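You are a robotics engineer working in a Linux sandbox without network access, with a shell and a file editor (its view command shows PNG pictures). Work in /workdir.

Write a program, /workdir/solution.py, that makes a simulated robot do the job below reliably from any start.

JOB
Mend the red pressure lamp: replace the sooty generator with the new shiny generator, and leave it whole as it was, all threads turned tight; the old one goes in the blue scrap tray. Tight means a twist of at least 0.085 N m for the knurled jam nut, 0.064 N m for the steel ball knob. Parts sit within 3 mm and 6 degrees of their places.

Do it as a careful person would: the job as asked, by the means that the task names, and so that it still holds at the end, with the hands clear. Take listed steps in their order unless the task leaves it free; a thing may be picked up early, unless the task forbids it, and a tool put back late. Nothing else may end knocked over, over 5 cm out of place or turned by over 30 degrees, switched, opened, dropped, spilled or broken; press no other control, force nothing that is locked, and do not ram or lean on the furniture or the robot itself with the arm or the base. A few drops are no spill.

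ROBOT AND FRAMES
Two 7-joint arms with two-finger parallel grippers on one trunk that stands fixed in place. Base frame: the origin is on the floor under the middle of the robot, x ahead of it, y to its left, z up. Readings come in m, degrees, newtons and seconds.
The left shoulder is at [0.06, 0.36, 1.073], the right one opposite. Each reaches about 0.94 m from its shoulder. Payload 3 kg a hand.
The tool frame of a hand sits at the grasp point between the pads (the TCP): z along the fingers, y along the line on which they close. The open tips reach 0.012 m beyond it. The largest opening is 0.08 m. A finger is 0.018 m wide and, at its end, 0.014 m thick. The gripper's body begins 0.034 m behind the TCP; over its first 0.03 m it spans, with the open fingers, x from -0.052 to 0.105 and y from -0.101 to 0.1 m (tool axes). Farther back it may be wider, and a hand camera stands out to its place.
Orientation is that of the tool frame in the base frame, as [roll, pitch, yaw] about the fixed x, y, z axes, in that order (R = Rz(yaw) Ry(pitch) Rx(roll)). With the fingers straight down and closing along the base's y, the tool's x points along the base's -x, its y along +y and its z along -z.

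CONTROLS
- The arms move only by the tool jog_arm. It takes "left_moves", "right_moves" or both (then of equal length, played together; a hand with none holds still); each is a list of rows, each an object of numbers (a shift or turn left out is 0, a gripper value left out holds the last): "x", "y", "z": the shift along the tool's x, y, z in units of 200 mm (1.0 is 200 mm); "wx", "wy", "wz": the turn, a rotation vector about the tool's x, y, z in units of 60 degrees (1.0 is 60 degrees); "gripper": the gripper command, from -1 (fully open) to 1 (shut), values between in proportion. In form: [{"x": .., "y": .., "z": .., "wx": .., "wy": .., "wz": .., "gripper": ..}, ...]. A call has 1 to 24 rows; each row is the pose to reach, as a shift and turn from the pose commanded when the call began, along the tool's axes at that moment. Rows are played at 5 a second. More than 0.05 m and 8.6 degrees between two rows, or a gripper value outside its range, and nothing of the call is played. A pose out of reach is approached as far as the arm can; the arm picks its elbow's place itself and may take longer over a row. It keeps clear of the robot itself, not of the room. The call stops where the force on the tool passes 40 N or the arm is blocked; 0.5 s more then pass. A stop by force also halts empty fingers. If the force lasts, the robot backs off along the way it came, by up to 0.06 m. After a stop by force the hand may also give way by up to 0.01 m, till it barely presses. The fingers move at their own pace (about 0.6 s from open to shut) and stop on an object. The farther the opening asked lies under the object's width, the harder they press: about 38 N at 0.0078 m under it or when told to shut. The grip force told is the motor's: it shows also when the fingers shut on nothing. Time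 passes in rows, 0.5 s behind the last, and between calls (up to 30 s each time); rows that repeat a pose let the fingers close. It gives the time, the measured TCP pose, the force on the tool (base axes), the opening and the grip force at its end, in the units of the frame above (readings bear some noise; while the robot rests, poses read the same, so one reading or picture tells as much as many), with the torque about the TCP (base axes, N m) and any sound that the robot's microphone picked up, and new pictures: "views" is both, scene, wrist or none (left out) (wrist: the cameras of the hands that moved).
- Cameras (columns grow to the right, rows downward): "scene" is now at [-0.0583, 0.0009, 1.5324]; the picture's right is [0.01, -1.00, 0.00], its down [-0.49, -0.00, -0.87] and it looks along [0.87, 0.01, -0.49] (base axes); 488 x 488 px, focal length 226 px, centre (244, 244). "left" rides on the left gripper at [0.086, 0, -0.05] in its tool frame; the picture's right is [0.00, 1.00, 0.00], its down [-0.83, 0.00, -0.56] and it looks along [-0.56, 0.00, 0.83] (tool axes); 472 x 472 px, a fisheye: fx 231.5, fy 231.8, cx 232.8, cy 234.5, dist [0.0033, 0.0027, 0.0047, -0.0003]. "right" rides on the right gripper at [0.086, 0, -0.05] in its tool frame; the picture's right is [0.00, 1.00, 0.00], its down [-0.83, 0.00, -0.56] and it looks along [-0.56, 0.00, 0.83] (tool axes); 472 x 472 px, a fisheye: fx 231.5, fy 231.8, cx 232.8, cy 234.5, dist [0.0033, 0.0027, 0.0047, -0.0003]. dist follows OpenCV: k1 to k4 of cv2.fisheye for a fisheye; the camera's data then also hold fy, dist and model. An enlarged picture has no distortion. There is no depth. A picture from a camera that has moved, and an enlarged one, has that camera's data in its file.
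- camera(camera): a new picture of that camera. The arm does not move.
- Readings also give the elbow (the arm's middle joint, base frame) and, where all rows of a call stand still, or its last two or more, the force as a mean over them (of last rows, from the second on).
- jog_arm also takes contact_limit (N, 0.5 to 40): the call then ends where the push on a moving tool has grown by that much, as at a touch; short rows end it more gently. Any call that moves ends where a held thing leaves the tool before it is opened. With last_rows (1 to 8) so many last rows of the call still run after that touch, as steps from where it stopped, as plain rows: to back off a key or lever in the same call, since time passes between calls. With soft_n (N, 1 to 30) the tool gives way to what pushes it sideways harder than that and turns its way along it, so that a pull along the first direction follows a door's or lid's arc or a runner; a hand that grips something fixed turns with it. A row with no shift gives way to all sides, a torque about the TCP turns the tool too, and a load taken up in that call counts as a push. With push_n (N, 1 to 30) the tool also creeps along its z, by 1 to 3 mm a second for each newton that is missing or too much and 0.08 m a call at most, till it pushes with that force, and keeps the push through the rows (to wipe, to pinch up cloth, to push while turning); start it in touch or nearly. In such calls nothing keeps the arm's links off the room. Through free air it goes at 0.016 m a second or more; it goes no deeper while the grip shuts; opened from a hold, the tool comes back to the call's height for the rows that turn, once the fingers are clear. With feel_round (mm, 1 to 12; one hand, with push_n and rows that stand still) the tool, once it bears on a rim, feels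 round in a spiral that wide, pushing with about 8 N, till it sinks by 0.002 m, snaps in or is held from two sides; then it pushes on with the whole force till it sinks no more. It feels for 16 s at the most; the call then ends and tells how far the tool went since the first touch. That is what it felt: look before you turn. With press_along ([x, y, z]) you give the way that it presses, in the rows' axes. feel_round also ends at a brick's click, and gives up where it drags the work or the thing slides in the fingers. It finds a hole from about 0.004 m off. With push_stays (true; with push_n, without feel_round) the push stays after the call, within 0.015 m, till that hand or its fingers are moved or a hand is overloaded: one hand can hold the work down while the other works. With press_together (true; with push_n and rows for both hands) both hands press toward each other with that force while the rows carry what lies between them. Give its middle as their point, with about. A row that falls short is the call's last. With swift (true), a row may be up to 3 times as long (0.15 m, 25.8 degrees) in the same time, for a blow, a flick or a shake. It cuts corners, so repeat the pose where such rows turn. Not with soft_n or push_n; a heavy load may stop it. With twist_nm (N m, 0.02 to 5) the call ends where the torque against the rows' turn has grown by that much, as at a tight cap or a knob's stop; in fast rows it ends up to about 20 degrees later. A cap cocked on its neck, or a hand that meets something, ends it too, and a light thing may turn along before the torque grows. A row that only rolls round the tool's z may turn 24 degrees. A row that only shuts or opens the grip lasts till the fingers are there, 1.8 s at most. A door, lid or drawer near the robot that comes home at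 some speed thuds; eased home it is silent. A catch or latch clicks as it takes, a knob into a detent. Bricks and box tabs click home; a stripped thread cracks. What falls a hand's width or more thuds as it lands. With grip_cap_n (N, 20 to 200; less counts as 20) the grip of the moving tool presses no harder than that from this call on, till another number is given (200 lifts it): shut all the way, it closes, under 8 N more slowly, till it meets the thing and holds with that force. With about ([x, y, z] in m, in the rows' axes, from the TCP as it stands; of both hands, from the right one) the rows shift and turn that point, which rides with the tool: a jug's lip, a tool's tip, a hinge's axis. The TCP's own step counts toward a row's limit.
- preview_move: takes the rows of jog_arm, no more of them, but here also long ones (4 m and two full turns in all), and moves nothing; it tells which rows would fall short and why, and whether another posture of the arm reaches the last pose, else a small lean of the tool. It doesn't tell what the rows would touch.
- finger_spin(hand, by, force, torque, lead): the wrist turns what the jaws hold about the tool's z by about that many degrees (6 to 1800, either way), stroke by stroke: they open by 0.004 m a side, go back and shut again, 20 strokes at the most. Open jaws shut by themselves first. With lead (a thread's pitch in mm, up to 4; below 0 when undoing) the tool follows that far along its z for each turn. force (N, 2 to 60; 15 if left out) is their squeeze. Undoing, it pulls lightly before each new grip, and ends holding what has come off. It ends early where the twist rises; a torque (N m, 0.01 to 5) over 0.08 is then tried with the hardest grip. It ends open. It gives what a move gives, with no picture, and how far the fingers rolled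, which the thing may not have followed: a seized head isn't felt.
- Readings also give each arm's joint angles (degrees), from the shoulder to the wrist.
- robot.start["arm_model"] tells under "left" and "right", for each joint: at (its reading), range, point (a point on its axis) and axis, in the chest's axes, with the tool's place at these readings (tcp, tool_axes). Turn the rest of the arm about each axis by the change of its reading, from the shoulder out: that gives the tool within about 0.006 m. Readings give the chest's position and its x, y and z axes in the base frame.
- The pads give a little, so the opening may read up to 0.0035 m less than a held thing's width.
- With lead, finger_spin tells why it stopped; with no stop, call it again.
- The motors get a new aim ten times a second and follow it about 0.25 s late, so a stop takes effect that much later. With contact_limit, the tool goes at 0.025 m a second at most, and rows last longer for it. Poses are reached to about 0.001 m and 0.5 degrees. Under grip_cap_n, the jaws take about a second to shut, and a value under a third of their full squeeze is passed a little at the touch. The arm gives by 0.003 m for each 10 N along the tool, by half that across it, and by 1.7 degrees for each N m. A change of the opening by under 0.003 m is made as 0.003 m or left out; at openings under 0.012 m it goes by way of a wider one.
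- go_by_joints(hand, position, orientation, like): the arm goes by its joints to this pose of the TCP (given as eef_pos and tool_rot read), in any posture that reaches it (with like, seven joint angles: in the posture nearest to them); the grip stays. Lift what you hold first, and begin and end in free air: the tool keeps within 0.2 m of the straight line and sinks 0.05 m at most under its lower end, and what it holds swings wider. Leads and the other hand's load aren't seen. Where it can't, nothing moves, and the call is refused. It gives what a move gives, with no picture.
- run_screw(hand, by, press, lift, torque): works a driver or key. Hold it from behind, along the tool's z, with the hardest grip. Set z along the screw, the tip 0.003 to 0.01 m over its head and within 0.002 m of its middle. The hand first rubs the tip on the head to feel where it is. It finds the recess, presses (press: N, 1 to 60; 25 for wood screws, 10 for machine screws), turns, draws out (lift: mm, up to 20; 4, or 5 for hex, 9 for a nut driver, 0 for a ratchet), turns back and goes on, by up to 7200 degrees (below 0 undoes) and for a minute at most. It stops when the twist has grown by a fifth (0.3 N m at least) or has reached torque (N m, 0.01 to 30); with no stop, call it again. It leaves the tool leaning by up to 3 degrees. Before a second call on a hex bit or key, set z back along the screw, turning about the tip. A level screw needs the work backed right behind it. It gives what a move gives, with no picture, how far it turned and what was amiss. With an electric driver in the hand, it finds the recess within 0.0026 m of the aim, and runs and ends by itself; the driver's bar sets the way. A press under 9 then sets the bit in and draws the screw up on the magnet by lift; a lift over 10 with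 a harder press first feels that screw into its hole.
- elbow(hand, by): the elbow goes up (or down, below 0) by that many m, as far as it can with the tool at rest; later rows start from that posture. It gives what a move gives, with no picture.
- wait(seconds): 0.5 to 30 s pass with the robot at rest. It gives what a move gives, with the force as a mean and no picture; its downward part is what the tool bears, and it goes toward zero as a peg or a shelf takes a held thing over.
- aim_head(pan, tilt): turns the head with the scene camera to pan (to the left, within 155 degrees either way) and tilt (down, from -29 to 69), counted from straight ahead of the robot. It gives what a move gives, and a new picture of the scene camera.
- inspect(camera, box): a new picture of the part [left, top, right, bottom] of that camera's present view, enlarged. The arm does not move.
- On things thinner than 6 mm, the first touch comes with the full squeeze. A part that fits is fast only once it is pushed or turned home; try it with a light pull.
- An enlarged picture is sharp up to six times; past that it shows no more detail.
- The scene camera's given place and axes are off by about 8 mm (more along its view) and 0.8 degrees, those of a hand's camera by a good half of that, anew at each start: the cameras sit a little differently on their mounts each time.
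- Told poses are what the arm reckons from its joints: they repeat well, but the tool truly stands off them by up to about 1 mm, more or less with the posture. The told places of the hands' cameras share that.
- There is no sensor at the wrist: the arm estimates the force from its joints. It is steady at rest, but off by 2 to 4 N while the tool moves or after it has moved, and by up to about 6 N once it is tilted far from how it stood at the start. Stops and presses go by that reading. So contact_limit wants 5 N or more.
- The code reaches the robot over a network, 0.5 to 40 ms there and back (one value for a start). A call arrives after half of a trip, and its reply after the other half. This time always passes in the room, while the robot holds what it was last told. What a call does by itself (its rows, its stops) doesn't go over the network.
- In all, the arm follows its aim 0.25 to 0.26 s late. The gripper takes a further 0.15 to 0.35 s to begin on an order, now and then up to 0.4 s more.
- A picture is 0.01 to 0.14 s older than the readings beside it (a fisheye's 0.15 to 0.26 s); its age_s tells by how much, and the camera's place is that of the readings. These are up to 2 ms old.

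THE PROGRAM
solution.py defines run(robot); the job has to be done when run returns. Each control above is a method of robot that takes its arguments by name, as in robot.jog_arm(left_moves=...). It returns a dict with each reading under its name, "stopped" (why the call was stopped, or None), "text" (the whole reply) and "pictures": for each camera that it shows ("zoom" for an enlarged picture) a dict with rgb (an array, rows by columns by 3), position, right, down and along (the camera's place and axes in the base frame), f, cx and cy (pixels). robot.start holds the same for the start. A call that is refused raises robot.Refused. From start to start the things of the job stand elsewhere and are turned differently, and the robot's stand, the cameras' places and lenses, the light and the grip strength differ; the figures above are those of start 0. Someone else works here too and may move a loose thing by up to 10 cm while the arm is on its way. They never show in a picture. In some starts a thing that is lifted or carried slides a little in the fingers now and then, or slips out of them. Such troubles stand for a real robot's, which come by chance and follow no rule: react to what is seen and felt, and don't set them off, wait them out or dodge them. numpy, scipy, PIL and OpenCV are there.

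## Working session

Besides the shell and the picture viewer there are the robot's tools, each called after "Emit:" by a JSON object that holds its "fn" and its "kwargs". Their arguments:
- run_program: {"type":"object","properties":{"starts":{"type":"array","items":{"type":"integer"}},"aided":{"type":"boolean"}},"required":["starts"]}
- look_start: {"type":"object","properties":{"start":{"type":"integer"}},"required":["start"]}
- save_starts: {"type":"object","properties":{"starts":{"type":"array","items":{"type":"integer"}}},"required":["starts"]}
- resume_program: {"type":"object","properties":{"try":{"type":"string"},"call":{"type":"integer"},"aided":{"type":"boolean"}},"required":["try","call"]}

Start 0 reads:
time_s: 0.0
left_eef_pos: [0.5368, 0.3417, 1.3597]
left_tool_rot: [-180.0, 0.0, -180.0]
left_ft_force: [0.0, 0.0, 0.0]
left_moment: [0.0, 0.0, 0.0]
left_opening: 0.0801
left_gripper_force: 0.0
left_joint angles: [3.5, -8.5, -1.2, 85.2, -0.2, 103.4, 2.3]
left_elbow: [0.095, 0.36, 1.3981]
right_eef_pos: [0.4633, -0.1442, 1.3242]
right_tool_rot: [180.0, 0.0, 179.9]
right_ft_force: [0.0, 0.0, 0.0]
right_moment: [0.0, 0.0, 0.0]
right_opening: 0.0801
right_gripper_force: 0.1
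right_joint angles: [16.6, -15.0, 9.4, 97.3, 2.4, 97.4, 26.1]
right_elbow: [0.0529, -0.3482, 1.399]
chest position: [0.0, -0.0002, 1.0731]
chest axes: [[1.0, 0.0, 0.0], [0.0, 1.0, 0.0], [0.0, 0.0, 1.0]]
head pan, tilt: [0.6, 29.3]
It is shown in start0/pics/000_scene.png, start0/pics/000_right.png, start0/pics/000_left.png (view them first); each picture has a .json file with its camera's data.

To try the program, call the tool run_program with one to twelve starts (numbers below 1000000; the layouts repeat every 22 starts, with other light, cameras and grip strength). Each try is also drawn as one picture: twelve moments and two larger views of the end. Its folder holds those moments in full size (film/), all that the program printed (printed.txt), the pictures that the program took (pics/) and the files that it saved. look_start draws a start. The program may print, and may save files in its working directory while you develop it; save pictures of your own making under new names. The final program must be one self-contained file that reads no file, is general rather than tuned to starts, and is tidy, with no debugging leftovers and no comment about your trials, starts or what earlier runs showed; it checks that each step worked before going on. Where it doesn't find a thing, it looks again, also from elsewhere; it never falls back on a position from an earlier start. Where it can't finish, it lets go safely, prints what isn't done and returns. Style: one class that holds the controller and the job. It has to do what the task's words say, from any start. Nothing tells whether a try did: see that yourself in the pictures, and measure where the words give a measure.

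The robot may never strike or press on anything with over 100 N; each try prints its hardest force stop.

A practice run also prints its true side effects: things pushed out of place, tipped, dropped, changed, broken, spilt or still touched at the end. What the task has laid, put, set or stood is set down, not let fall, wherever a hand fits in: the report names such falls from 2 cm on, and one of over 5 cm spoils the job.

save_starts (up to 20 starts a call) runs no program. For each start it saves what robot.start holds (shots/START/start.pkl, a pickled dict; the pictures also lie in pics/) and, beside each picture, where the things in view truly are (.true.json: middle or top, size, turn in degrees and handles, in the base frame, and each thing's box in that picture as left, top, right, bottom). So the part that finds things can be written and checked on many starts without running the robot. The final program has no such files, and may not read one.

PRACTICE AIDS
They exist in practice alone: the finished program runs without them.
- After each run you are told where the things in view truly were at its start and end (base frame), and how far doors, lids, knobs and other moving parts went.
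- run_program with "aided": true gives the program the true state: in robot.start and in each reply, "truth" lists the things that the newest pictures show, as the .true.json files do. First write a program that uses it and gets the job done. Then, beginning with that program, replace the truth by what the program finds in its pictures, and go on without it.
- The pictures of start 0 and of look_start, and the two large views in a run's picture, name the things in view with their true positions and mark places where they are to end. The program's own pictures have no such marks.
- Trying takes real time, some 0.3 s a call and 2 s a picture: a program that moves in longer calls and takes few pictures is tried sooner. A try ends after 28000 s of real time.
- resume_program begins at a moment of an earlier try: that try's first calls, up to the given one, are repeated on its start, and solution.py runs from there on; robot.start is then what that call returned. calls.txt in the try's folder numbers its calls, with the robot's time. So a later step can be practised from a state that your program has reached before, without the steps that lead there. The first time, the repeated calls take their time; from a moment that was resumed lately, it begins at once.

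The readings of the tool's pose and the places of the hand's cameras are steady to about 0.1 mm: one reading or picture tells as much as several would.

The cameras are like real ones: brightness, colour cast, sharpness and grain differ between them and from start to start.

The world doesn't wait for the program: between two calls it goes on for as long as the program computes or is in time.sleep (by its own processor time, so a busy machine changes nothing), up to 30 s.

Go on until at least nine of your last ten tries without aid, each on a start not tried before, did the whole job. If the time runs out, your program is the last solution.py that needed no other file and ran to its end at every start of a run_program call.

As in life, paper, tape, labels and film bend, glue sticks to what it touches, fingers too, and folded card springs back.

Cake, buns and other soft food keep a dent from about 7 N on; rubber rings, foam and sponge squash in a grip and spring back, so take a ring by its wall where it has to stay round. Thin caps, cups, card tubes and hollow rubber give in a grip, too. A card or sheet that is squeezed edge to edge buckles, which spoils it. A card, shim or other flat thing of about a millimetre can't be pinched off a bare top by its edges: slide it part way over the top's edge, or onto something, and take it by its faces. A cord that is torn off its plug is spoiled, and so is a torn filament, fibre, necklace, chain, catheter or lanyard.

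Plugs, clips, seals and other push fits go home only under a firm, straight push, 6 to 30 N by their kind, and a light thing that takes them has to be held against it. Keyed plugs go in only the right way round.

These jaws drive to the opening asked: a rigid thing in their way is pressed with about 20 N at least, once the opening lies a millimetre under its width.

```bash
cd /workdir; ls -laR . | head -50; cat start0/pics/*.json; nproc; python3 -V
```

```text
.:
total 16
drwxr-xr-x  4 agent agent 4096 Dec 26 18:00 .
drwxr-xr-x 22 root  root  4096 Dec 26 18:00 ..
drwxr-xr-x  2 agent agent 4096 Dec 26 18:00 pics
drwxr-xr-x  3 agent agent 4096 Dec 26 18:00 start0

./pics:
total 8
drwxr-xr-x 2 agent agent 4096 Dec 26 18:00 .
drwxr-xr-x 4 agent agent 4096 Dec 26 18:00 ..

./start0:
total 12
drwxr-xr-x 3 agent agent 4096 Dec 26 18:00 .
drwxr-xr-x 4 agent agent 4096 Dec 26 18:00 ..
drwxr-xr-x 2 agent agent 4096 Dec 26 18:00 pics

./start0/pics:
total 968
drwxr-xr-x 2 agent agent   4096 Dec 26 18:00 .
drwxr-xr-x 3 agent agent   4096 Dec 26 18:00 ..
-rw-r--r-- 1 agent agent    271 Jan  1  1970 000_left.json
-rw-r--r-- 1 agent agent 270433 Jan  1  1970 000_left.png
-rw-r--r-- 1 agent agent    273 Jan  1  1970 000_right.json
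-rw-r--r-- 1 agent agent 338271 Jan  1  1970 000_right.png
-rw-r--r-- 1 agent agent    195 Jan  1  1970 000_scene.json
-rw-r--r-- 1 agent agent 353752 Jan  1  1970 000_scene.png
{"position": [0.4512, 0.3416, 1.4097], "right": [0.0013, 1.0, -0.0006], "down": [0.8272, -0.0008, 0.562], "along": [0.562, -0.0013, -0.8272], "f": 231.5, "cx": 232.8, "cy": 234.5, "fy": 231.8, "dist": [0.0033, 0.0027, 0.0047, -0.0003], "model": "fisheye", "age_s": 0.175}{"position": [0.3775, -0.1437, 1.3749], "right": [0.0032, 1.0, 0.0002], "down": [0.8265, -0.0028, 0.5629], "along": [0.5629, -0.0017, -0.8265], "f": 231.5, "cx": 232.8, "cy": 234.5, "fy": 231.8, "dist": [0.0033, 0.0027, 0.0047, -0.0003], "model": "fisheye", "age_s": 0.234}{"position": [-0.0583, 0.0009, 1.5324], "right": [0.0099, -1.0, 0.0], "down": [-0.4895, -0.0049, -0.872], "along": [0.8719, 0.0087, -0.4895], "f": 225.8, "cx": 244.0, "cy": 244.0, "age_s": 0.102}2
Python 3.13.15
```

View /workdir/start0/pics/000_scene.png

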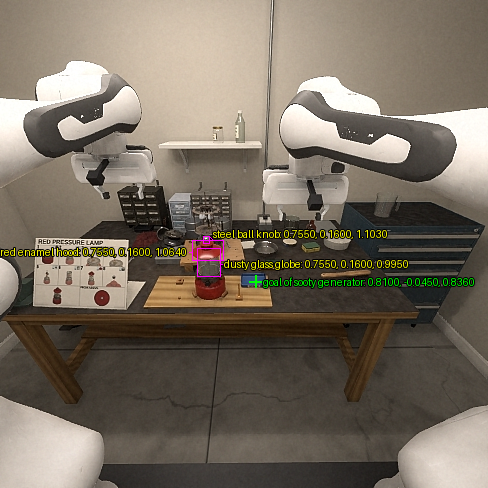

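View /workdir/start0/pics/000_right.png

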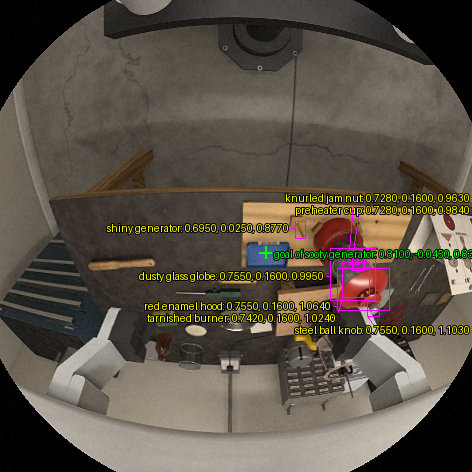

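View /workdir/start0/pics/000_left.png

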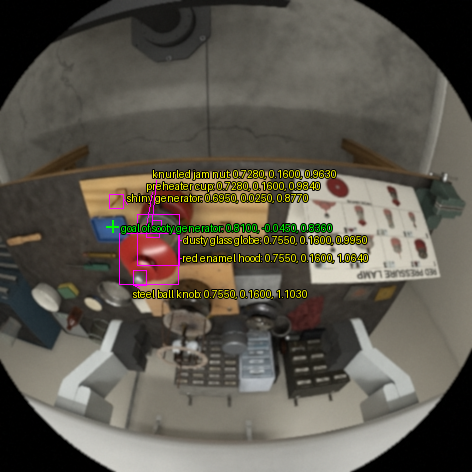

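Emit:
{"fn": "save_starts", "kwargs": {"starts": [0,1,2,3,4,5,6,7,8,9,10,11,12,13,14,15,16,17,18,19]}}

```text
shots/0: start.pkl, pics/000_scene.true.json, pics/000_right.true.json, pics/000_left.true.json
shots/1: start.pkl, pics/000_scene.true.json, pics/000_right.true.json, pics/000_left.true.json
shots/2: start.pkl, pics/000_scene.true.json, pics/000_right.true.json, pics/000_left.true.json
shots/3: start.pkl, pics/000_scene.true.json, pics/000_right.true.json, pics/000_left.true.json
shots/4: start.pkl, pics/000_scene.true.json, pics/000_right.true.json, pics/000_left.true.json
shots/5: start.pkl, pics/000_scene.true.json, pics/000_right.true.json, pics/000_left.true.json
shots/6: start.pkl, pics/000_scene.true.json, pics/000_right.true.json, pics/000_left.true.json
shots/7: start.pkl, pics/000_scene.true.json, pics/000_right.true.json, pics/000_left.true.json
shots/8: start.pkl, pics/000_scene.true.json, pics/000_right.true.json, pics/000_left.true.json
shots/9: start.pkl, pics/000_scene.true.json, pics/000_right.true.json, pics/000_left.true.json
shots/10: start.pkl, pics/000_scene.true.json, pics/000_right.true.json, pics/000_left.true.json
shots/11: start.pkl, pics/000_scene.true.json, pics/000_right.true.json, pics/000_left.true.json
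shots/12: start.pkl, pics/000_scene.true.json, pics/000_right.true.json, pics/000_left.true.json
shots/13: start.pkl, pics/000_scene.true.json, pics/000_right.true.json, pics/000_left.true.json
shots/14: start.pkl, pics/000_scene.true.json, pics/000_right.true.json, pics/000_left.true.json
shots/15: start.pkl, pics/000_scene.true.json, pics/000_right.true.json, pics/000_left.true.json
shots/16: start.pkl, pics/000_scene.true.json, pics/000_right.true.json, pics/000_left.true.json
shots/17: start.pkl, pics/000_scene.true.json, pics/000_right.true.json, pics/000_left.true.json
shots/18: start.pkl, pics/000_scene.true.json, pics/000_right.true.json, pics/000_left.true.json
shots/19: start.pkl, pics/000_scene.true.json, pics/000_right.true.json, pics/000_left.true.json
```

Emit:
{"fn": "look_start", "kwargs": {"start": 1}}

```text
time_s: 0.0
left_eef_pos: [0.531, 0.405, 1.3036]
left_tool_rot: [180.0, 0.0, -180.0]
left_ft_force: [0.0, 0.0, 0.0]
left_moment: [0.0, 0.0, 0.0]
left_opening: 0.0801
left_gripper_force: 0.0
left_joint angles: [-1.5, -13.2, -3.3, 98.8, -0.8, 94.4, -4.8]
left_elbow: [0.0681, 0.365, 1.399]
right_eef_pos: [0.5034, -0.1393, 1.3205]
right_tool_rot: [180.0, 0.0, 179.9]
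right_ft_force: [0.0, 0.0, 0.0]
right_moment: [0.0, 0.0, 0.0]
right_opening: 0.0801
right_gripper_force: 0.0
right_joint angles: [21.0, -8.2, 4.9, 90.9, 0.7, 97.3, 26.0]
right_elbow: [0.0921, -0.3399, 1.397]
chest position: [-0.0, -0.0001, 1.0729]
chest axes: [[1.0, -0.0002, 0.0], [0.0002, 1.0, 0.0], [0.0, 0.0, 1.0]]
pictures: runs/002_start1/pics/000_scene.png, runs/002_start1/pics/000_right.png, runs/002_start1/pics/000_left.png
```

```bash
cd /workdir; for i in 0 1; do for c in scene right left; do echo $i $c; cat shots/$i/pics/000_$c.true.json; echo; done; done; python3 -c "
import pickle
d=pickle.load(open('shots/0/start.pkl','rb'))
for k,v in d.items():
    if k=='pictures':
        for c,p in v.items(): print(c,{a:(b if a!='rgb' else b.shape) for a,b in p.items()})
    else: print(k,v)
"
```

```text
0 scene
{"time_s": 0.0, "things": [{"name": "shiny generator", "centre": [0.695, 0.025, 0.877], "size": [0.01, 0.01, 0.082], "yaw": -90.0, "tilt": 0, "foot_top_z": [0.836, 0.918]}, {"name": "preheater cup", "centre": [0.728, 0.16, 0.984], "size": [0.026, 0.025, 0.013], "yaw": -90.0, "tilt": 0, "foot_top_z": [0.978, 0.991]}, {"name": "dusty glass globe", "centre": [0.755, 0.16, 0.995], "size": [0.098, 0.098, 0.1], "yaw": -90.0, "tilt": 0, "foot_top_z": [0.945, 1.045], "box": [197, 248, 220, 276]}, {"name": "red enamel hood", "centre": [0.755, 0.16, 1.064], "size": [0.131, 0.131, 0.053], "yaw": -90.0, "tilt": 0, "foot_top_z": [1.038, 1.091], "box": [192, 240, 223, 260]}, {"name": "knurled jam nut", "centre": [0.728, 0.16, 0.963], "size": [0.021, 0.021, 0.03], "yaw": -90.0, "tilt": 0, "foot_top_z": [0.948, 0.978]}, {"name": "tarnished burner", "centre": [0.742, 0.16, 1.024], "size": [0.075, 0.046, 0.158], "yaw": -90.0, "tilt": 0, "foot_top_z": [0.945, 1.103]}, {"name":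 "steel ball knob", "centre": [0.755, 0.16, 1.103], "size": [0.025, 0.025, 0.023], "yaw": -90.0, "tilt": 0, "foot_top_z": [1.092, 1.115], "box": [203, 236, 209, 243]}, {"name": "scrap", "top": [0.81, -0.045, 0.836], "size": [0.119, 0.084], "yaw": -90.0}]}
0 right
{"time_s": 0.0, "things": [{"name": "shiny generator", "centre": [0.695, 0.025, 0.877], "size": [0.01, 0.01, 0.082], "yaw": -90.0, "tilt": 0, "foot_top_z": [0.836, 0.918], "box": [295, 221, 305, 238]}, {"name": "preheater cup", "centre": [0.728, 0.16, 0.984], "size": [0.026, 0.025, 0.013], "yaw": -90.0, "tilt": 0, "foot_top_z": [0.978, 0.991], "box": [352, 258, 364, 270]}, {"name": "dusty glass globe", "centre": [0.755, 0.16, 0.995], "size": [0.098, 0.098, 0.1], "yaw": -90.0, "tilt": 0, "foot_top_z": [0.945, 1.045], "box": [330, 248, 375, 300]}, {"name": "red enamel hood", "centre": [0.755, 0.16, 1.064], "size": [0.131, 0.131, 0.053], "yaw": -90.0, "tilt": 0, "foot_top_z": [1.038, 1.091], "box": [337, 268, 389, 310]}, {"name": "knurled jam nut", "centre": [0.728, 0.16, 0.963], "size": [0.021, 0.021, 0.03], "yaw": -90.0, "tilt": 0, "foot_top_z": [0.948, 0.978], "box": [349, 252, 358, 264]}, {"name": "tarnished burner", "centre": [0.742, 0.16, 1.024], "size": [0.075, 0.046, 0.158], "yaw": -90.0, "tilt": 0, "foot_top_z": [0.945, 1.103], "box": [342, 262, 369, 297]}, {"name": "steel ball knob", "centre": [0.755, 0.16, 1.103], "size": [0.025, 0.025, 0.023], "yaw": -90.0, "tilt": 0, "foot_top_z": [1.092, 1.115], "box": [367, 301, 379, 316]}, {"name": "scrap", "top": [0.81, -0.045, 0.836], "size": [0.119, 0.084], "yaw": -90.0}]}
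0 left
{"time_s": 0.0, "things": [{"name": "shiny generator", "centre": [0.695, 0.025, 0.877], "size": [0.01, 0.01, 0.082], "yaw": -90.0, "tilt": 0, "foot_top_z": [0.836, 0.918], "box": [109, 194, 123, 208]}, {"name": "preheater cup", "centre": [0.728, 0.16, 0.984], "size": [0.026, 0.025, 0.013], "yaw": -90.0, "tilt": 0, "foot_top_z": [0.978, 0.991], "box": [146, 226, 159, 237]}, {"name": "dusty glass globe", "centre": [0.755, 0.16, 0.995], "size": [0.098, 0.098, 0.1], "yaw": -90.0, "tilt": 0, "foot_top_z": [0.945, 1.045], "box": [137, 214, 179, 265]}, {"name": "red enamel hood", "centre": [0.755, 0.16, 1.064], "size": [0.131, 0.131, 0.053], "yaw": -90.0, "tilt": 0, "foot_top_z": [1.038, 1.091], "box": [119, 233, 178, 284]}, {"name": "knurled jam nut", "centre": [0.728, 0.16, 0.963], "size": [0.021, 0.021, 0.03], "yaw": -90.0, "tilt": 0, "foot_top_z": [0.948, 0.978], "box": [152, 220, 161, 228]}, {"name": "tarnished burner", "centre": [0.742, 0.16, 1.024], "size": [0.075, 0.046, 0.158], "yaw": -90.0, "tilt": 0, "foot_top_z": [0.945, 1.103]}, {"name": "steel ball knob", "centre": [0.755, 0.16, 1.103], "size": [0.025, 0.025, 0.023], "yaw": -90.0, "tilt": 0, "foot_top_z": [1.092, 1.115], "box": [133, 270, 146, 285]}, {"name": "scrap", "top": [0.81, -0.045, 0.836], "size": [0.119, 0.084], "yaw": -90.0}]}
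1 scene
{"time_s": 0.0, "things": [{"name": "shiny generator", "centre": [0.695, 0.075, 0.877], "size": [0.01, 0.01, 0.082], "yaw": -90.0, "tilt": 0, "foot_top_z": [0.836, 0.918], "box": [320, 259, 324, 281]}, {"name": "preheater cup", "centre": [0.728, 0.21, 0.984], "size": [0.026, 0.025, 0.013], "yaw": -90.0, "tilt": 0, "foot_top_z": [0.978, 0.991]}, {"name": "dusty glass globe", "centre": [0.755, 0.21, 0.995], "size": [0.098, 0.098, 0.1], "yaw": -90.0, "tilt": 0, "foot_top_z": [0.945, 1.045], "box": [263, 224, 297, 256]}, {"name": "red enamel hood", "centre": [0.755, 0.21, 1.064], "size": [0.131, 0.131, 0.053], "yaw": -90.0, "tilt": 0, "foot_top_z": [1.038, 1.091], "box": [258, 205, 303, 227]}, {"name": "knurled jam nut", "centre": [0.728, 0.21, 0.963], "size": [0.021, 0.021, 0.03], "yaw": -90.0, "tilt": 0, "foot_top_z": [0.948, 0.978], "box": [282, 246, 289, 256]}, {"name": "tarnished burner", "centre": [0.742, 0.21, 1.024], "size": [0.075, 0.046, 0.158], "yaw": -90.0, "tilt": 0, "foot_top_z": [0.945, 1.103], "box": [270, 226, 290, 251]}, {"name": "steel ball knob", "centre": [0.755, 0.21, 1.103], "size": [0.025, 0.025, 0.023], "yaw": -90.0, "tilt": 0, "foot_top_z": [1.092, 1.115], "box": [277, 197, 286, 206]}, {"name": "scrap", "top": [0.783, 0.054, 0.836], "size": [0.119, 0.084], "yaw": 91.0}]}
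1 right
{"time_s": 0.0, "things": [{"name": "shiny generator", "centre": [0.695, 0.075, 0.877], "size": [0.01, 0.01, 0.082], "yaw": -90.0, "tilt": 0, "foot_top_z": [0.836, 0.918], "box": [311, 209, 323, 226]}, {"name": "preheater cup", "centre": [0.728, 0.21, 0.984], "size": [0.026, 0.025, 0.013], "yaw": -90.0, "tilt": 0, "foot_top_z": [0.978, 0.991], "box": [370, 247, 381, 258]}, {"name": "dusty glass globe", "centre": [0.755, 0.21, 0.995], "size": [0.098, 0.098, 0.1], "yaw": -90.0, "tilt": 0, "foot_top_z": [0.945, 1.045], "box": [348, 237, 392, 289]}, {"name": "red enamel hood", "centre": [0.755, 0.21, 1.064], "size": [0.131, 0.131, 0.053], "yaw": -90.0, "tilt": 0, "foot_top_z": [1.038, 1.091], "box": [356, 255, 406, 302]}, {"name": "knurled jam nut", "centre": [0.728, 0.21, 0.963], "size": [0.021, 0.021, 0.03], "yaw": -90.0, "tilt": 0, "foot_top_z": [0.948, 0.978], "box": [366, 240, 376, 250]}, {"name": "tarnished burner", "centre": [0.742, 0.21, 1.024], "size": [0.075, 0.046, 0.158], "yaw": -90.0, "tilt": 0, "foot_top_z": [0.945, 1.103], "box": [361, 251, 375, 271]}, {"name": "steel ball knob", "centre": [0.755, 0.21, 1.103], "size": [0.025, 0.025, 0.023], "yaw": -90.0, "tilt": 0, "foot_top_z": [1.092, 1.115], "box": [386, 288, 399, 303]}, {"name": "scrap", "top": [0.783, 0.054, 0.836], "size": [0.119, 0.084], "yaw": 91.0}]}
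1 left
{"time_s": 0.0, "things": [{"name": "shiny generator", "centre": [0.695, 0.075, 0.877], "size": [0.01, 0.01, 0.082], "yaw": -90.0, "tilt": 0, "foot_top_z": [0.836, 0.918], "box": [96, 202, 111, 218]}, {"name": "preheater cup", "centre": [0.728, 0.21, 0.984], "size": [0.026, 0.025, 0.013], "yaw": -90.0, "tilt": 0, "foot_top_z": [0.978, 0.991], "box": [132, 238, 145, 252]}, {"name": "dusty glass globe", "centre": [0.755, 0.21, 0.995], "size": [0.098, 0.098, 0.1], "yaw": -90.0, "tilt": 0, "foot_top_z": [0.945, 1.045], "box": [120, 227, 168, 282]}, {"name": "red enamel hood", "centre": [0.755, 0.21, 1.064], "size": [0.131, 0.131, 0.053], "yaw": -90.0, "tilt": 0, "foot_top_z": [1.038, 1.091], "box": [103, 247, 164, 300]}, {"name": "knurled jam nut", "centre": [0.728, 0.21, 0.963], "size": [0.021, 0.021, 0.03], "yaw": -90.0, "tilt": 0, "foot_top_z": [0.948, 0.978], "box": [136, 232, 148, 243]}, {"name": "tarnished burner", "centre": [0.742, 0.21, 1.024], "size": [0.075, 0.046, 0.158], "yaw": -90.0, "tilt": 0, "foot_top_z": [0.945, 1.103], "box": [124, 244, 156, 278]}, {"name": "steel ball knob", "centre": [0.755, 0.21, 1.103], "size": [0.025, 0.025, 0.023], "yaw": -90.0, "tilt": 0, "foot_top_z": [1.092, 1.115], "box": [116, 287, 130, 295]}, {"name": "scrap", "top": [0.783, 0.054, 0.836], "size": [0.119, 0.084], "yaw": 91.0}]}
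stopped None
text time_s: 0.0
left_eef_pos: [0.5368, 0.3417, 1.3597]
left_tool_rot: [-180.0, 0.0, -180.0]
left_ft_force: [0.0, 0.0, 0.0]
left_moment: [0.0, 0.0, 0.0]
left_opening: 0.0801
left_gripper_force: 0.0
left_joint angles: [3.5, -8.5, -1.2, 85.2, -0.2, 103.4, 2.3]
left_elbow: [0.095, 0.36, 1.3981]
right_eef_pos: [0.4633, -0.1442, 1.3242]
right_tool_rot: [180.0, 0.0, 179.9]
right_ft_force: [0.0, 0.0, 0.0]
right_moment: [0.0, 0.0, 0.0]
right_opening: 0.0801
right_gripper_force: 0.1
right_joint angles: [16.6, -15.0, 9.4, 97.3, 2.4, 97.4, 26.1]
right_elbow: [0.0529, -0.3482, 1.399]
chest position: [0.0, -0.0002, 1.0731]
chest axes: [[1.0, 0.0, 0.0], [0.0, 1.0, 0.0], [0.0, 0.0, 1.0]]
head pan, tilt: [0.6, 29.3]
time_s 0.0
left_eef_pos [0.5368, 0.3417, 1.3597]
left_tool_rot [-180.0, 0.0, -180.0]
left_ft_force [0.0, 0.0, 0.0]
left_moment [0.0, 0.0, 0.0]
left_opening 0.0801
left_gripper_force 0.0
left_joint angles [3.5, -8.5, -1.2, 85.2, -0.2, 103.4, 2.3]
left_elbow [0.095, 0.36, 1.3981]
right_eef_pos [0.4633, -0.1442, 1.3242]
right_tool_rot [180.0, 0.0, 179.9]
right_ft_force [0.0, 0.0, 0.0]
right_moment [0.0, 0.0, 0.0]
right_opening 0.0801
right_gripper_force 0.1
right_joint angles [16.6, -15.0, 9.4, 97.3, 2.4, 97.4, 26.1]
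right_elbow [0.0529, -0.3482, 1.399]
chest position [0.0, -0.0002, 1.0731]
chest axes [[1.0, 0.0, 0.0], [0.0, 1.0, 0.0], [0.0, 0.0, 1.0]]
head pan, tilt [0.6, 29.3]
scene {'position': array([-5.8300e-02,  9.0000e-04,  1.5324e+00]), 'right': array([ 0.0099, -1.    ,  0.    ]), 'down': array([-0.4895, -0.0049, -0.872 ]), 'along': array([ 0.8719,  0.0087, -0.4895]), 'f': 225.8, 'cx': 244.0, 'cy': 244.0, 'age_s': 0.102, 'rgb': (488, 488, 3)}
right {'position': array([ 0.3775, -0.1437,  1.3749]), 'right': array([3.2e-03, 1.0e+00, 2.0e-04]), 'down': array([ 0.8265, -0.0028,  0.5629]), 'along': array([ 0.5629, -0.0017, -0.8265]), 'f': 231.5, 'cx': 232.8, 'cy': 234.5, 'fy': 231.8, 'dist': array([ 0.0033,  0.0027,  0.0047, -0.0003]), 'model': 'fisheye', 'age_s': 0.234, 'rgb': (472, 472, 3)}
left {'position': array([0.4512, 0.3416, 1.4097]), 'right': array([ 1.3e-03,  1.0e+00, -6.0e-04]), 'down': array([ 8.272e-01, -8.000e-04,  5.620e-01]), 'along': array([ 0.562 , -0.0013, -0.8272]), 'f': 231.5, 'cx': 232.8, 'cy': 234.5, 'fy': 231.8, 'dist': array([ 0.0033,  0.0027,  0.0047, -0.0003]), 'model': 'fisheye', 'age_s': 0.175, 'rgb': (472, 472, 3)}
arm_model {'left': {'at': [3.54, -8.55, -1.17, 85.2, -0.17, 103.37, 2.34], 'range': [[-164.0, 164.0], [-99.0, 99.0], [-164.0, 164.0], [6.0, 174.0], [-164.0, 164.0], [-33.0, 179.0], [-209.0, 119.0]], 'point': [[0.06, 0.36, 0.0], [0.06, 0.36, 0.0], [0.0131, 0.3629, 0.3125], [0.0946, 0.3595, 0.3247], [0.449, 0.3453, 0.4937], [0.449, 0.3453, 0.4937], [0.5368, 0.3417, 0.3866]], 'axis': [[0.0, 0.0, -1.0], [0.0618, 0.9981, 0.0], [0.1483, -0.0092, -0.9889], [0.0415, 0.9991, -0.003], [-0.9722, 0.0397, -0.2308], [0.0408, 0.9992, -0.0001], [0.0005, 0.0001, 1.0]], 'slides': [False, False, False, False, False, False, False], 'tcp': [0.5368, 0.3417, 0.2866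], 'tool_axes': [[-1.0, -0.0001, 0.0005], [-0.0001, 1.0, -0.0001], [-0.0005, -0.0001, -1.0]]}, 'right': {'at': [16.59, -15.0, 9.39, 97.3, 2.44, 97.44, 26.09], 'range': [[-164.0, 164.0], [-99.0, 99.0], [-164.0, 164.0], [6.0, 174.0], [-164.0, 164.0], [-33.0, 179.0], [-209.0, 119.0]], 'point': [[0.06, -0.36, 0.0], [0.06, -0.36, 0.0], [-0.0184, -0.3834, 0.3052], [0.0531, -0.348, 0.3263], [0.3841, -0.1827, 0.4581], [0.3841, -0.1827, 0.4581], [0.4633, -0.1441, 0.3512]], 'axis': [[0.0, 0.0, 1.0], [-0.2855, 0.9584, 0.0], [-0.248, -0.0739, 0.9659], [-0.4328, 0.9005, -0.0422], [0.8912, 0.4344, 0.1305], [-0.4382, 0.8989, 0.0001], [0.0008, 0.0005, -1.0]], 'slides': [False, False, False, False, False, False, False], 'tcp': [0.4634, -0.1441, 0.2512], 'tool_axes': [[-1.0, 0.0017, -0.0008], [0.0017, 1.0, 0.0005], [0.0008, 0.0005, -1.0]]}}
```

View /workdir/runs/002_start1/pics/000_scene.png

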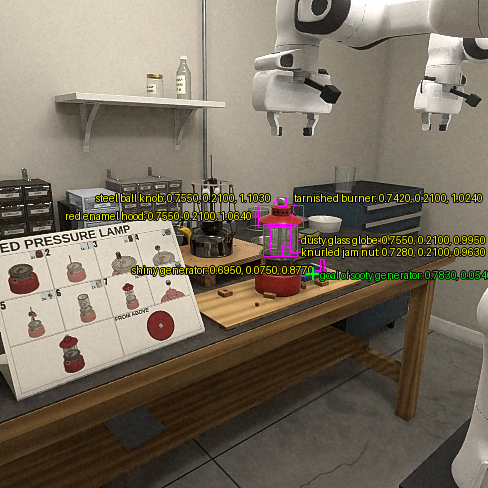

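```bash
cd /workdir; cat > /tmp/m.py <<'E'
import pickle,json,numpy as np
from PIL import Image
ims=[]
for i in range(20):
    d=pickle.load(open(f'shots/{i}/start.pkl','rb'))
    p=d['pictures']['scene']
    T={}
    for c in ['scene','left','right']:
        for t in json.load(open(f'shots/{i}/pics/000_{c}.true.json'))['things']: T[t['name']]=t
    print(i,p['position'],np.round(p['along'],2),p['f'],p['rgb'].shape,d.get('head pan, tilt'),d['left_eef_pos'],d['right_eef_pos'],d['chest position'])
    print('    ',[(k[:8],t.get('centre',t.get('top')),t['yaw']) for k,t in T.items() if k in('shiny generator','knurled jam nut','steel ball knob','scrap')], [k for k in T if k not in ('shiny generator','knurled jam nut','steel ball knob','scrap','preheater cup','dusty glass globe','red enamel hood','tarnished burner')])
    ims.append(Image.fromarray(p['rgb']).resize((488,488)))
W=Image.new('RGB',(488*4,488*3))
for i in range(12): W.paste(ims[i],(488*(i%4),488*(i//4)))
W.save('/tmp/m0.png')
W=Image.new('RGB',(488*4,488*2))
for i in range(8): W.paste(ims[i+12],(488*(i%4),488*(i//4)))
W.save('/tmp/m1.png')
E
python3 /tmp/m.py
```

```text
0 [-5.8300e-02  9.0000e-04  1.5324e+00] [ 0.87  0.01 -0.49] 225.8 (488, 488, 3) [0.6, 29.3] [0.5368, 0.3417, 1.3597] [0.4633, -0.1442, 1.3242] [0.0, -0.0002, 1.0731]
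     [('shiny ge', [0.695, 0.025, 0.877], -90.0), ('knurled ', [0.728, 0.16, 0.963], -90.0), ('steel ba', [0.755, 0.16, 1.103], -90.0), ('scrap', [0.81, -0.045, 0.836], -90.0)] []
1 [-0.0941  1.0492  1.3027] [ 0.75 -0.6  -0.27] 413.8 (488, 488, 3) None [0.531, 0.405, 1.3036] [0.5034, -0.1393, 1.3205] [-0.0, -0.0001, 1.0729]
     [('shiny ge', [0.695, 0.075, 0.877], -90.0), ('knurled ', [0.728, 0.21, 0.963], -90.0), ('steel ba', [0.755, 0.21, 1.103], -90.0), ('scrap', [0.783, 0.054, 0.836], 91.0)] []
2 [-0.118  -0.786   1.4067] [ 0.62  0.74 -0.25] 670.4 (488, 488, 3) None [0.4736, 0.299, 1.2968] [0.4548, -0.1676, 1.3713] [-0.0001, -0.0, 1.0731]
     [('shiny ge', [0.695, -0.025, 0.877], -90.0), ('knurled ', [0.728, 0.11, 0.963], -90.0), ('steel ba', [0.755, 0.11, 1.103], -90.0), ('scrap', [0.761, -0.067, 0.836], 93.0)] ['sooty generator']
3 [-0.0778 -0.0185  1.5088] [ 0.68 -0.15 -0.71] 226.3 (488, 488, 3) [-12.1, 45.5] [0.51, 0.2203, 1.3559] [0.5957, -0.3534, 1.2804] [0.0001, -0.0, 1.0729]
     [('shiny ge', [0.645, -0.125, 0.877], -90.0), ('knurled ', [0.678, 0.01, 0.963], -90.0), ('steel ba', [0.705, 0.01, 1.103], -90.0), ('scrap', [0.76, -0.195, 0.836], -90.0)] []
4 [-0.0339 -0.2507  1.7325] [ 0.59  0.49 -0.64] 588.8 (488, 488, 3) None [0.5078, 0.2985, 1.3721] [0.4673, -0.1296, 1.3745] [0.0001, 0.0, 1.073]
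     [('shiny ge', [0.595, -0.025, 0.877], -90.0), ('knurled ', [0.628, 0.11, 0.963], -90.0), ('steel ba', [0.655, 0.11, 1.103], -90.0), ('scrap', [0.71, -0.095, 0.836], -90.0)] []
5 [-6.2500e-02  5.0000e-04  1.5423e+00] [ 0.9   0.   -0.43] 205.2 (488, 488, 3) [0.3, 25.5] [0.5202, 0.3128, 1.347] [0.4033, -0.0726, 1.3738] [0.0, -0.0001, 1.073]
     [('shiny ge', [0.695, 0.025, 0.877], -90.0), ('steel ba', [0.755, 0.16, 1.103], -90.0), ('scrap', [0.718, -0.069, 0.836], -47.0)] []
6 [0.0232 0.9279 1.6826] [ 0.53 -0.56 -0.64] 562.4 (488, 488, 3) None [0.5469, 0.2262, 1.3401] [0.434, -0.2168, 1.3486] [0.0001, -0.0, 1.0728]
     [('shiny ge', [0.595, -0.075, 0.877], -90.0), ('knurled ', [0.628, 0.06, 0.963], -90.0), ('steel ba', [0.655, 0.06, 1.103], -90.0), ('scrap', [0.589, -0.163, 0.836], -94.0)] []
7 [-0.2828  1.4645  2.0092] [ 0.49 -0.69 -0.54] 670.4 (488, 488, 3) None [0.4673, 0.1308, 1.3107] [0.4266, -0.2315, 1.3634] [0.0001, -0.0002, 1.073]
     [('shiny ge', [0.595, -0.125, 0.877], -90.0), ('knurled ', [0.628, 0.01, 0.963], -90.0), ('steel ba', [0.655, 0.01, 1.103], -90.0), ('scrap', [0.604, -0.216, 0.836], 81.0)] []
8 [-0.0386 -0.527   2.1168] [ 0.42  0.42 -0.8 ] 670.4 (488, 488, 3) None [0.5529, 0.1657, 1.2715] [0.5169, -0.2369, 1.3689] [0.0001, -0.0001, 1.0729]
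     [('shiny ge', [0.595, -0.125, 0.877], -90.0), ('knurled ', [0.628, 0.01, 0.963], -90.0), ('steel ba', [0.655, 0.01, 1.103], -90.0), ('scrap', [0.639, -0.212, 0.836], 155.0)] ['red lamp fount', 'lantern mantle', 'looped generator tube']
9 [0.21   0.8437 1.8763] [ 0.43 -0.45 -0.79] 478.8 (488, 488, 3) None [0.4671, 0.2886, 1.3411] [0.4993, -0.1558, 1.3392] [0.0001, -0.0003, 1.0731]
     [('shiny ge', [0.695, 0.025, 0.877], -90.0), ('knurled ', [0.728, 0.16, 0.963], -90.0), ('steel ba', [0.755, 0.16, 1.103], -90.0), ('scrap', [0.81, -0.045, 0.836], -90.0)] []
10 [-0.0699 -0.0046  1.5201] [ 0.78 -0.04 -0.62] 226.2 (488, 488, 3) [-2.8, 38.4] [0.5651, 0.3323, 1.3119] [0.6126, -0.2007, 1.2838] [0.0001, 0.0, 1.0729]
     [('shiny ge', [0.645, 0.025, 0.877], -90.0), ('knurled ', [0.678, 0.16, 0.963], -90.0), ('steel ba', [0.705, 0.16, 1.103], -90.0), ('scrap', [0.76, -0.045, 0.836], -90.0)] []
11 [0.1332 0.8599 1.8034] [ 0.51 -0.47 -0.72] 481.0 (488, 488, 3) None [0.4614, 0.2534, 1.276] [0.5857, -0.1663, 1.2752] [0.0, -0.0, 1.0732]
     [('shiny ge', [0.695, 0.025, 0.877], -90.0), ('knurled ', [0.728, 0.16, 0.963], -90.0), ('steel ba', [0.755, 0.16, 1.103], -90.0), ('scrap', [0.706, -0.051, 0.836], 7.0)] []
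12 [-0.5185 -0.9323  1.5712] [ 0.67  0.66 -0.35] 670.4 (488, 488, 3) None [0.522, 0.3215, 1.3204] [0.4562, -0.1654, 1.3505] [-0.0001, -0.0001, 1.0731]
     [('shiny ge', [0.695, 0.025, 0.877], -90.0), ('knurled ', [0.728, 0.16, 0.963], -90.0), ('steel ba', [0.755, 0.16, 1.103], -90.0), ('scrap', [0.693, -0.069, 0.836], -66.0)] []
13 [-0.0661  0.0071  1.53  ] [ 0.84  0.06 -0.54] 199.5 (488, 488, 3) [4.1, 32.5] [0.5511, 0.2935, 1.3646] [0.5087, -0.1465, 1.3525] [-0.0, 0.0, 1.0728]
     [('shiny ge', [0.695, -0.025, 0.877], -90.0), ('knurled ', [0.728, 0.11, 0.963], -90.0), ('steel ba', [0.755, 0.11, 1.103], -90.0), ('scrap', [0.81, -0.095, 0.836], -90.0)] []
14 [-0.0679 -0.0024  1.5246] [ 0.81 -0.02 -0.58] 192.7 (488, 488, 3) [-1.4, 35.7] [0.4597, 0.1548, 1.3376] [0.4525, -0.1744, 1.3328] [-0.0003, 0.0001, 1.0729]
     [('shiny ge', [0.645, -0.075, 0.877], -90.0), ('knurled ', [0.678, 0.06, 0.963], -90.0), ('steel ba', [0.705, 0.06, 1.103], -90.0), ('scrap', [0.76, -0.145, 0.836], -90.0)] []
15 [ 0.0937 -0.4875  1.293 ] [ 0.66  0.72 -0.23] 573.2 (488, 488, 3) None [0.5229, 0.3369, 1.3476] [0.4962, -0.1761, 1.2829] [0.0001, 0.0002, 1.0729]
     [('shiny ge', [0.695, 0.025, 0.877], -90.0), ('knurled ', [0.728, 0.16, 0.963], -90.0), ('steel ba', [0.755, 0.16, 1.103], -90.0), ('scrap', [0.81, -0.045, 0.836], -90.0)] ['sooty generator']
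16 [-0.5441  1.4914  1.6369] [ 0.67 -0.67 -0.33] 670.4 (488, 488, 3) None [0.5204, 0.2663, 1.3741] [0.4606, -0.1523, 1.3342] [0.0001, 0.0, 1.0728]
     [('shiny ge', [0.695, -0.075, 0.877], -90.0), ('knurled ', [0.728, 0.06, 0.963], -90.0), ('steel ba', [0.755, 0.06, 1.103], -90.0), ('scrap', [0.81, -0.145, 0.836], -90.0)] []
17 [-0.6363 -1.0486  1.5906] [ 0.69  0.65 -0.32] 670.4 (488, 488, 3) None [0.5365, 0.1941, 1.303] [0.5642, -0.3439, 1.3369] [0.0001, 0.0, 1.073]
     [('shiny ge', [0.595, -0.125, 0.877], -90.0), ('knurled ', [0.628, 0.01, 0.963], -90.0), ('steel ba', [0.655, 0.01, 1.103], -90.0), ('scrap', [0.71, -0.195, 0.836], -90.0)] []
18 [ 0.0134 -0.8296  1.5014] [ 0.53  0.78 -0.34] 670.4 (488, 488, 3) None [0.4576, 0.2915, 1.3306] [0.4519, -0.1768, 1.2863] [0.0001, -0.0002, 1.0728]
     [('shiny ge', [0.695, -0.025, 0.877], -90.0), ('knurled ', [0.728, 0.11, 0.963], -90.0), ('steel ba', [0.755, 0.11, 1.103], -90.0), ('scrap', [0.732, -0.108, 0.836], -174.0)] ['sooty generator']
19 [-0.1464  1.3927  2.2708] [ 0.42 -0.6  -0.68] 670.4 (488, 488, 3) None [0.503, 0.2693, 1.3226] [0.4614, -0.1509, 1.3467] [0.0001, 0.0, 1.073]
     [('shiny ge', [0.695, -0.025, 0.877], -90.0), ('knurled ', [0.728, 0.11, 0.963], -90.0), ('steel ba', [0.755, 0.11, 1.103], -90.0), ('scrap', [0.81, -0.095, 0.836], -90.0)] []
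```

View /tmp/m0.png

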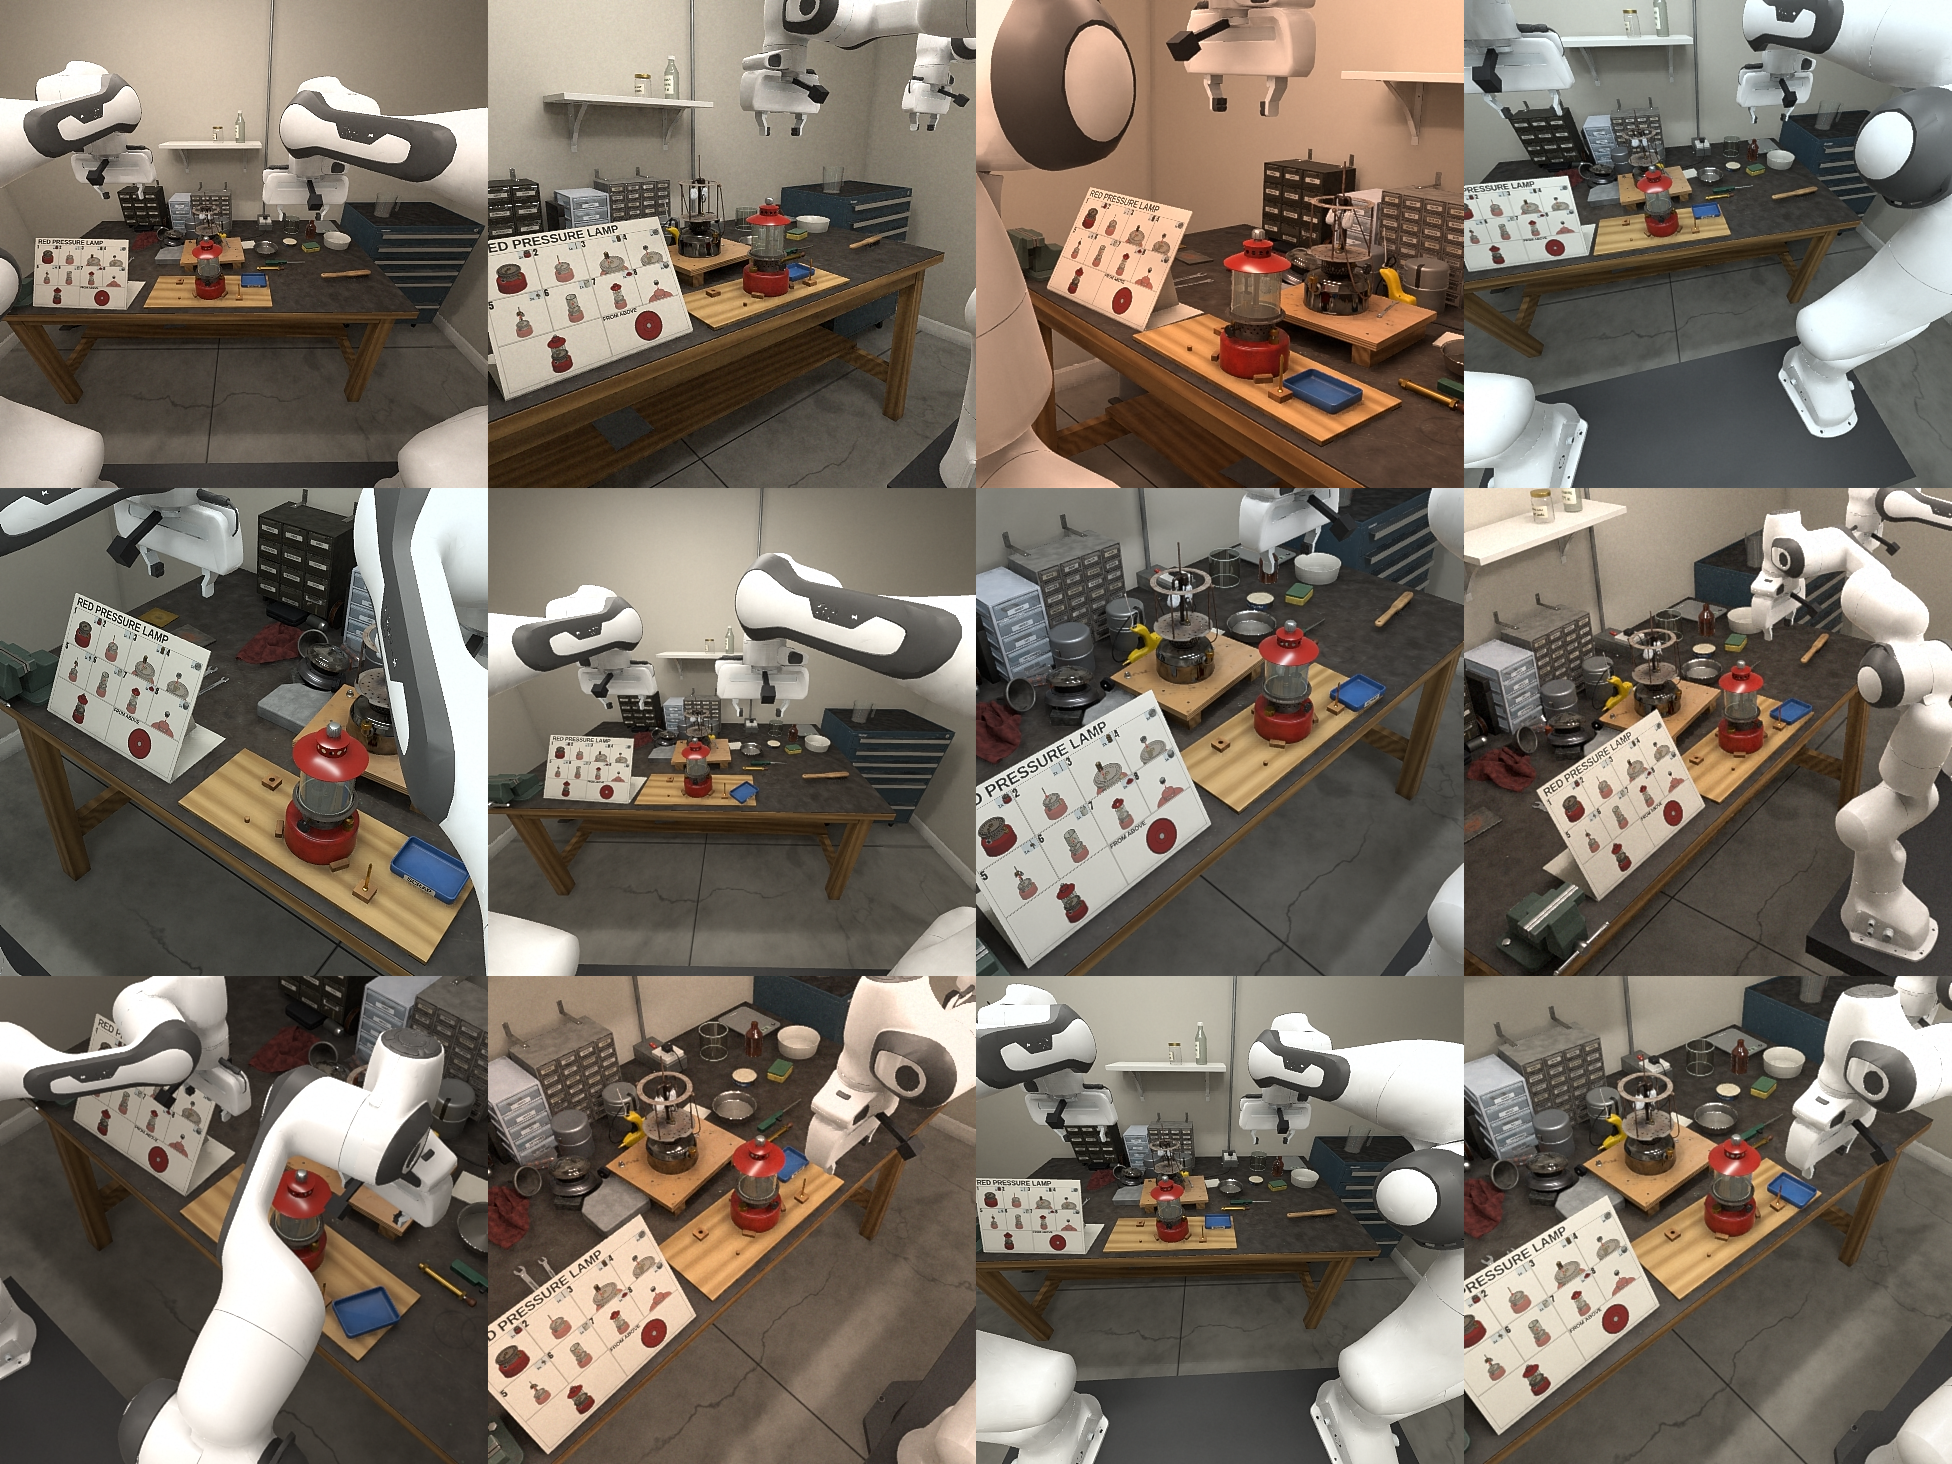

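```bash
cd /workdir; cat > solution.py <<'E'
import numpy as np
from PIL import Image
def run(robot):
    n=0
    for box in [[30,230,130,330],[30,235,80,285],[55,235,105,285],[80,235,130,285],[30,262,80,312],[55,262,105,312],[80,262,130,312],[170,230,250,310],[140,210,280,350]]:
        r=robot.inspect(camera='scene',box=box)
        p=r['pictures']['zoom']
        print(box,p['rgb'].shape,{k:v for k,v in p.items() if k!='rgb'})
    print(r['text'])
    print([k for k in dir(robot) if not k.startswith('_')])
E
```

```text
(no output)
```

Emit:
{"fn": "run_program", "kwargs": {"starts": [0]}}

```text
start 0: the program ran to its end; ended at 0 s after 9 calls; force stops 0; side effects: none; picture: runs/003_start0/film.png
truly, at the start (base frame, m): shiny generator middle [0.695, 0.025, 0.877], turned -90.0 degrees; preheater cup middle [0.728, 0.16, 0.984], turned -90.0 degrees; dusty glass globe middle [0.755, 0.16, 0.995], turned -90.0 degrees; red enamel hood middle [0.755, 0.16, 1.064], turned -90.0 degrees; knurled jam nut middle [0.728, 0.16, 0.963], turned -90.0 degrees; tarnished burner middle [0.742, 0.16, 1.024], turned -90.0 degrees; steel ball knob middle [0.755, 0.16, 1.103], turned -90.0 degrees; scrap top [0.81, -0.045, 0.836], turned -90.0 degrees
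truly, at the end (base frame, m): shiny generator middle [0.695, 0.025, 0.877], turned -90.0 degrees; preheater cup middle [0.728, 0.16, 0.984], turned -90.0 degrees; dusty glass globe middle [0.755, 0.16, 0.995], turned -90.0 degrees; red enamel hood middle [0.755, 0.16, 1.064], turned -90.0 degrees; knurled jam nut middle [0.728, 0.16, 0.963], turned -90.0 degrees; tarnished burner middle [0.742, 0.16, 1.024], turned -90.0 degrees; steel ball knob middle [0.755, 0.16, 1.103], turned -90.0 degrees; sooty generator middle [0.728, 0.16, 0.989], turned -90.0 degrees; scrap top [0.81, -0.045, 0.836], turned -90.0 degrees
,  0.    ]), 'down': array([-0.4895, -0.0049, -0.872 ]), 'along': array([ 0.8719,  0.0087, -0.4895]), 'f': 1102.1, 'cx': 1044.3, 'cy': 68.3, 'age_s': 0.088}
[30, 235, 80, 285] (488, 488, 3) {'position': array([-5.8300e-02,  9.0000e-04,  1.5324e+00]), 'right': array([ 0.0099, -1.    ,  0.    ]), 'down': array([-0.4895, -0.0049, -0.872 ]), 'along': array([ 0.8719,  0.0087, -0.4895]), 'f': 2204.2, 'cx': 2088.6, 'cy': 87.8, 'age_s': 0.108}
[55, 235, 105, 285] (488, 488, 3) {'position': array([-5.8300e-02,  9.0000e-04,  1.5324e+00]), 'right': array([ 0.0099, -1.    ,  0.    ]), 'down': array([-0.4895, -0.0049, -0.872 ]), 'along': array([ 0.8719,  0.0087, -0.4895]), 'f': 2204.2, 'cx': 1844.6, 'cy': 87.8, 'age_s': 0.105}
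[80, 235, 130, 285] (488, 488, 3) {'position': array([-5.8300e-02,  9.0000e-04,  1.5324e+00]), 'right': array([ 0.0099, -1.    ,  0.    ]), 'down': array([-0.4895, -0.0049, -0.872 ]), 'along': array([ 0.8719,  0.0087, -0.4895]), 'f': 2204.2, 'cx': 1600.6, 'cy': 87.8, 'age_s': 0.091}
[30, 262, 80, 312] (488, 488, 3) {'position': array([-5.8300e-02,  9.0000e-04,  1.5324e+00]), 'right': array([ 0.0099, -1.    ,  0.    ]), 'down': array([-0.4895, -0.0049, -0.872 ]), 'along': array([ 0.8719,  0.0087, -0.4895]), 'f': 2204.2, 'cx': 2088.6, 'cy': -175.7, 'age_s': 0.111}
[55, 262, 105, 312] (488, 488, 3) {'position': array([-5.8300e-02,  9.0000e-04,  1.5324e+00]), 'right': array([ 0.0099, -1.    ,  0.    ]), 'down': array([-0.4895, -0.0049, -0.872 ]), 'along': array([ 0.8719,  0.0087, -0.4895]), 'f': 2204.2, 'cx': 1844.6, 'cy': -175.7, 'age_s': 0.108}
[80, 262, 130, 312] (488, 488, 3) {'position': array([-5.8300e-02,  9.0000e-04,  1.5324e+00]), 'right': array([ 0.0099, -1.    ,  0.    ]), 'down': array([-0.4895, -0.0049, -0.872 ]), 'along': array([ 0.8719,  0.0087, -0.4895]), 'f': 2204.2, 'cx': 1600.6, 'cy': -175.7, 'age_s': 0.094}
[170, 230, 250, 310] (488, 488, 3) {'position': array([-5.8300e-02,  9.0000e-04,  1.5324e+00]), 'right': array([ 0.0099, -1.    ,  0.    ]), 'down': array([-0.4895, -0.0049, -0.872 ]), 'along': array([ 0.8719,  0.0087, -0.4895]), 'f': 1377.6, 'cx': 451.4, 'cy': 85.4, 'age_s': 0.114}
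[140, 210, 280, 350] (488, 488, 3) {'position': array([-5.8300e-02,  1.0000e-03,  1.5324e+00]), 'right': array([ 0.0099, -1.    ,  0.    ]), 'down': array([-0.4895, -0.0049, -0.872 ]), 'along': array([ 0.8719,  0.0087, -0.4895]), 'f': 787.2, 'cx': 362.5, 'cy': 118.5, 'age_s': 0.111}
3.49 times; it has an f, cx and cy of its own
['Refused', 'start']
```

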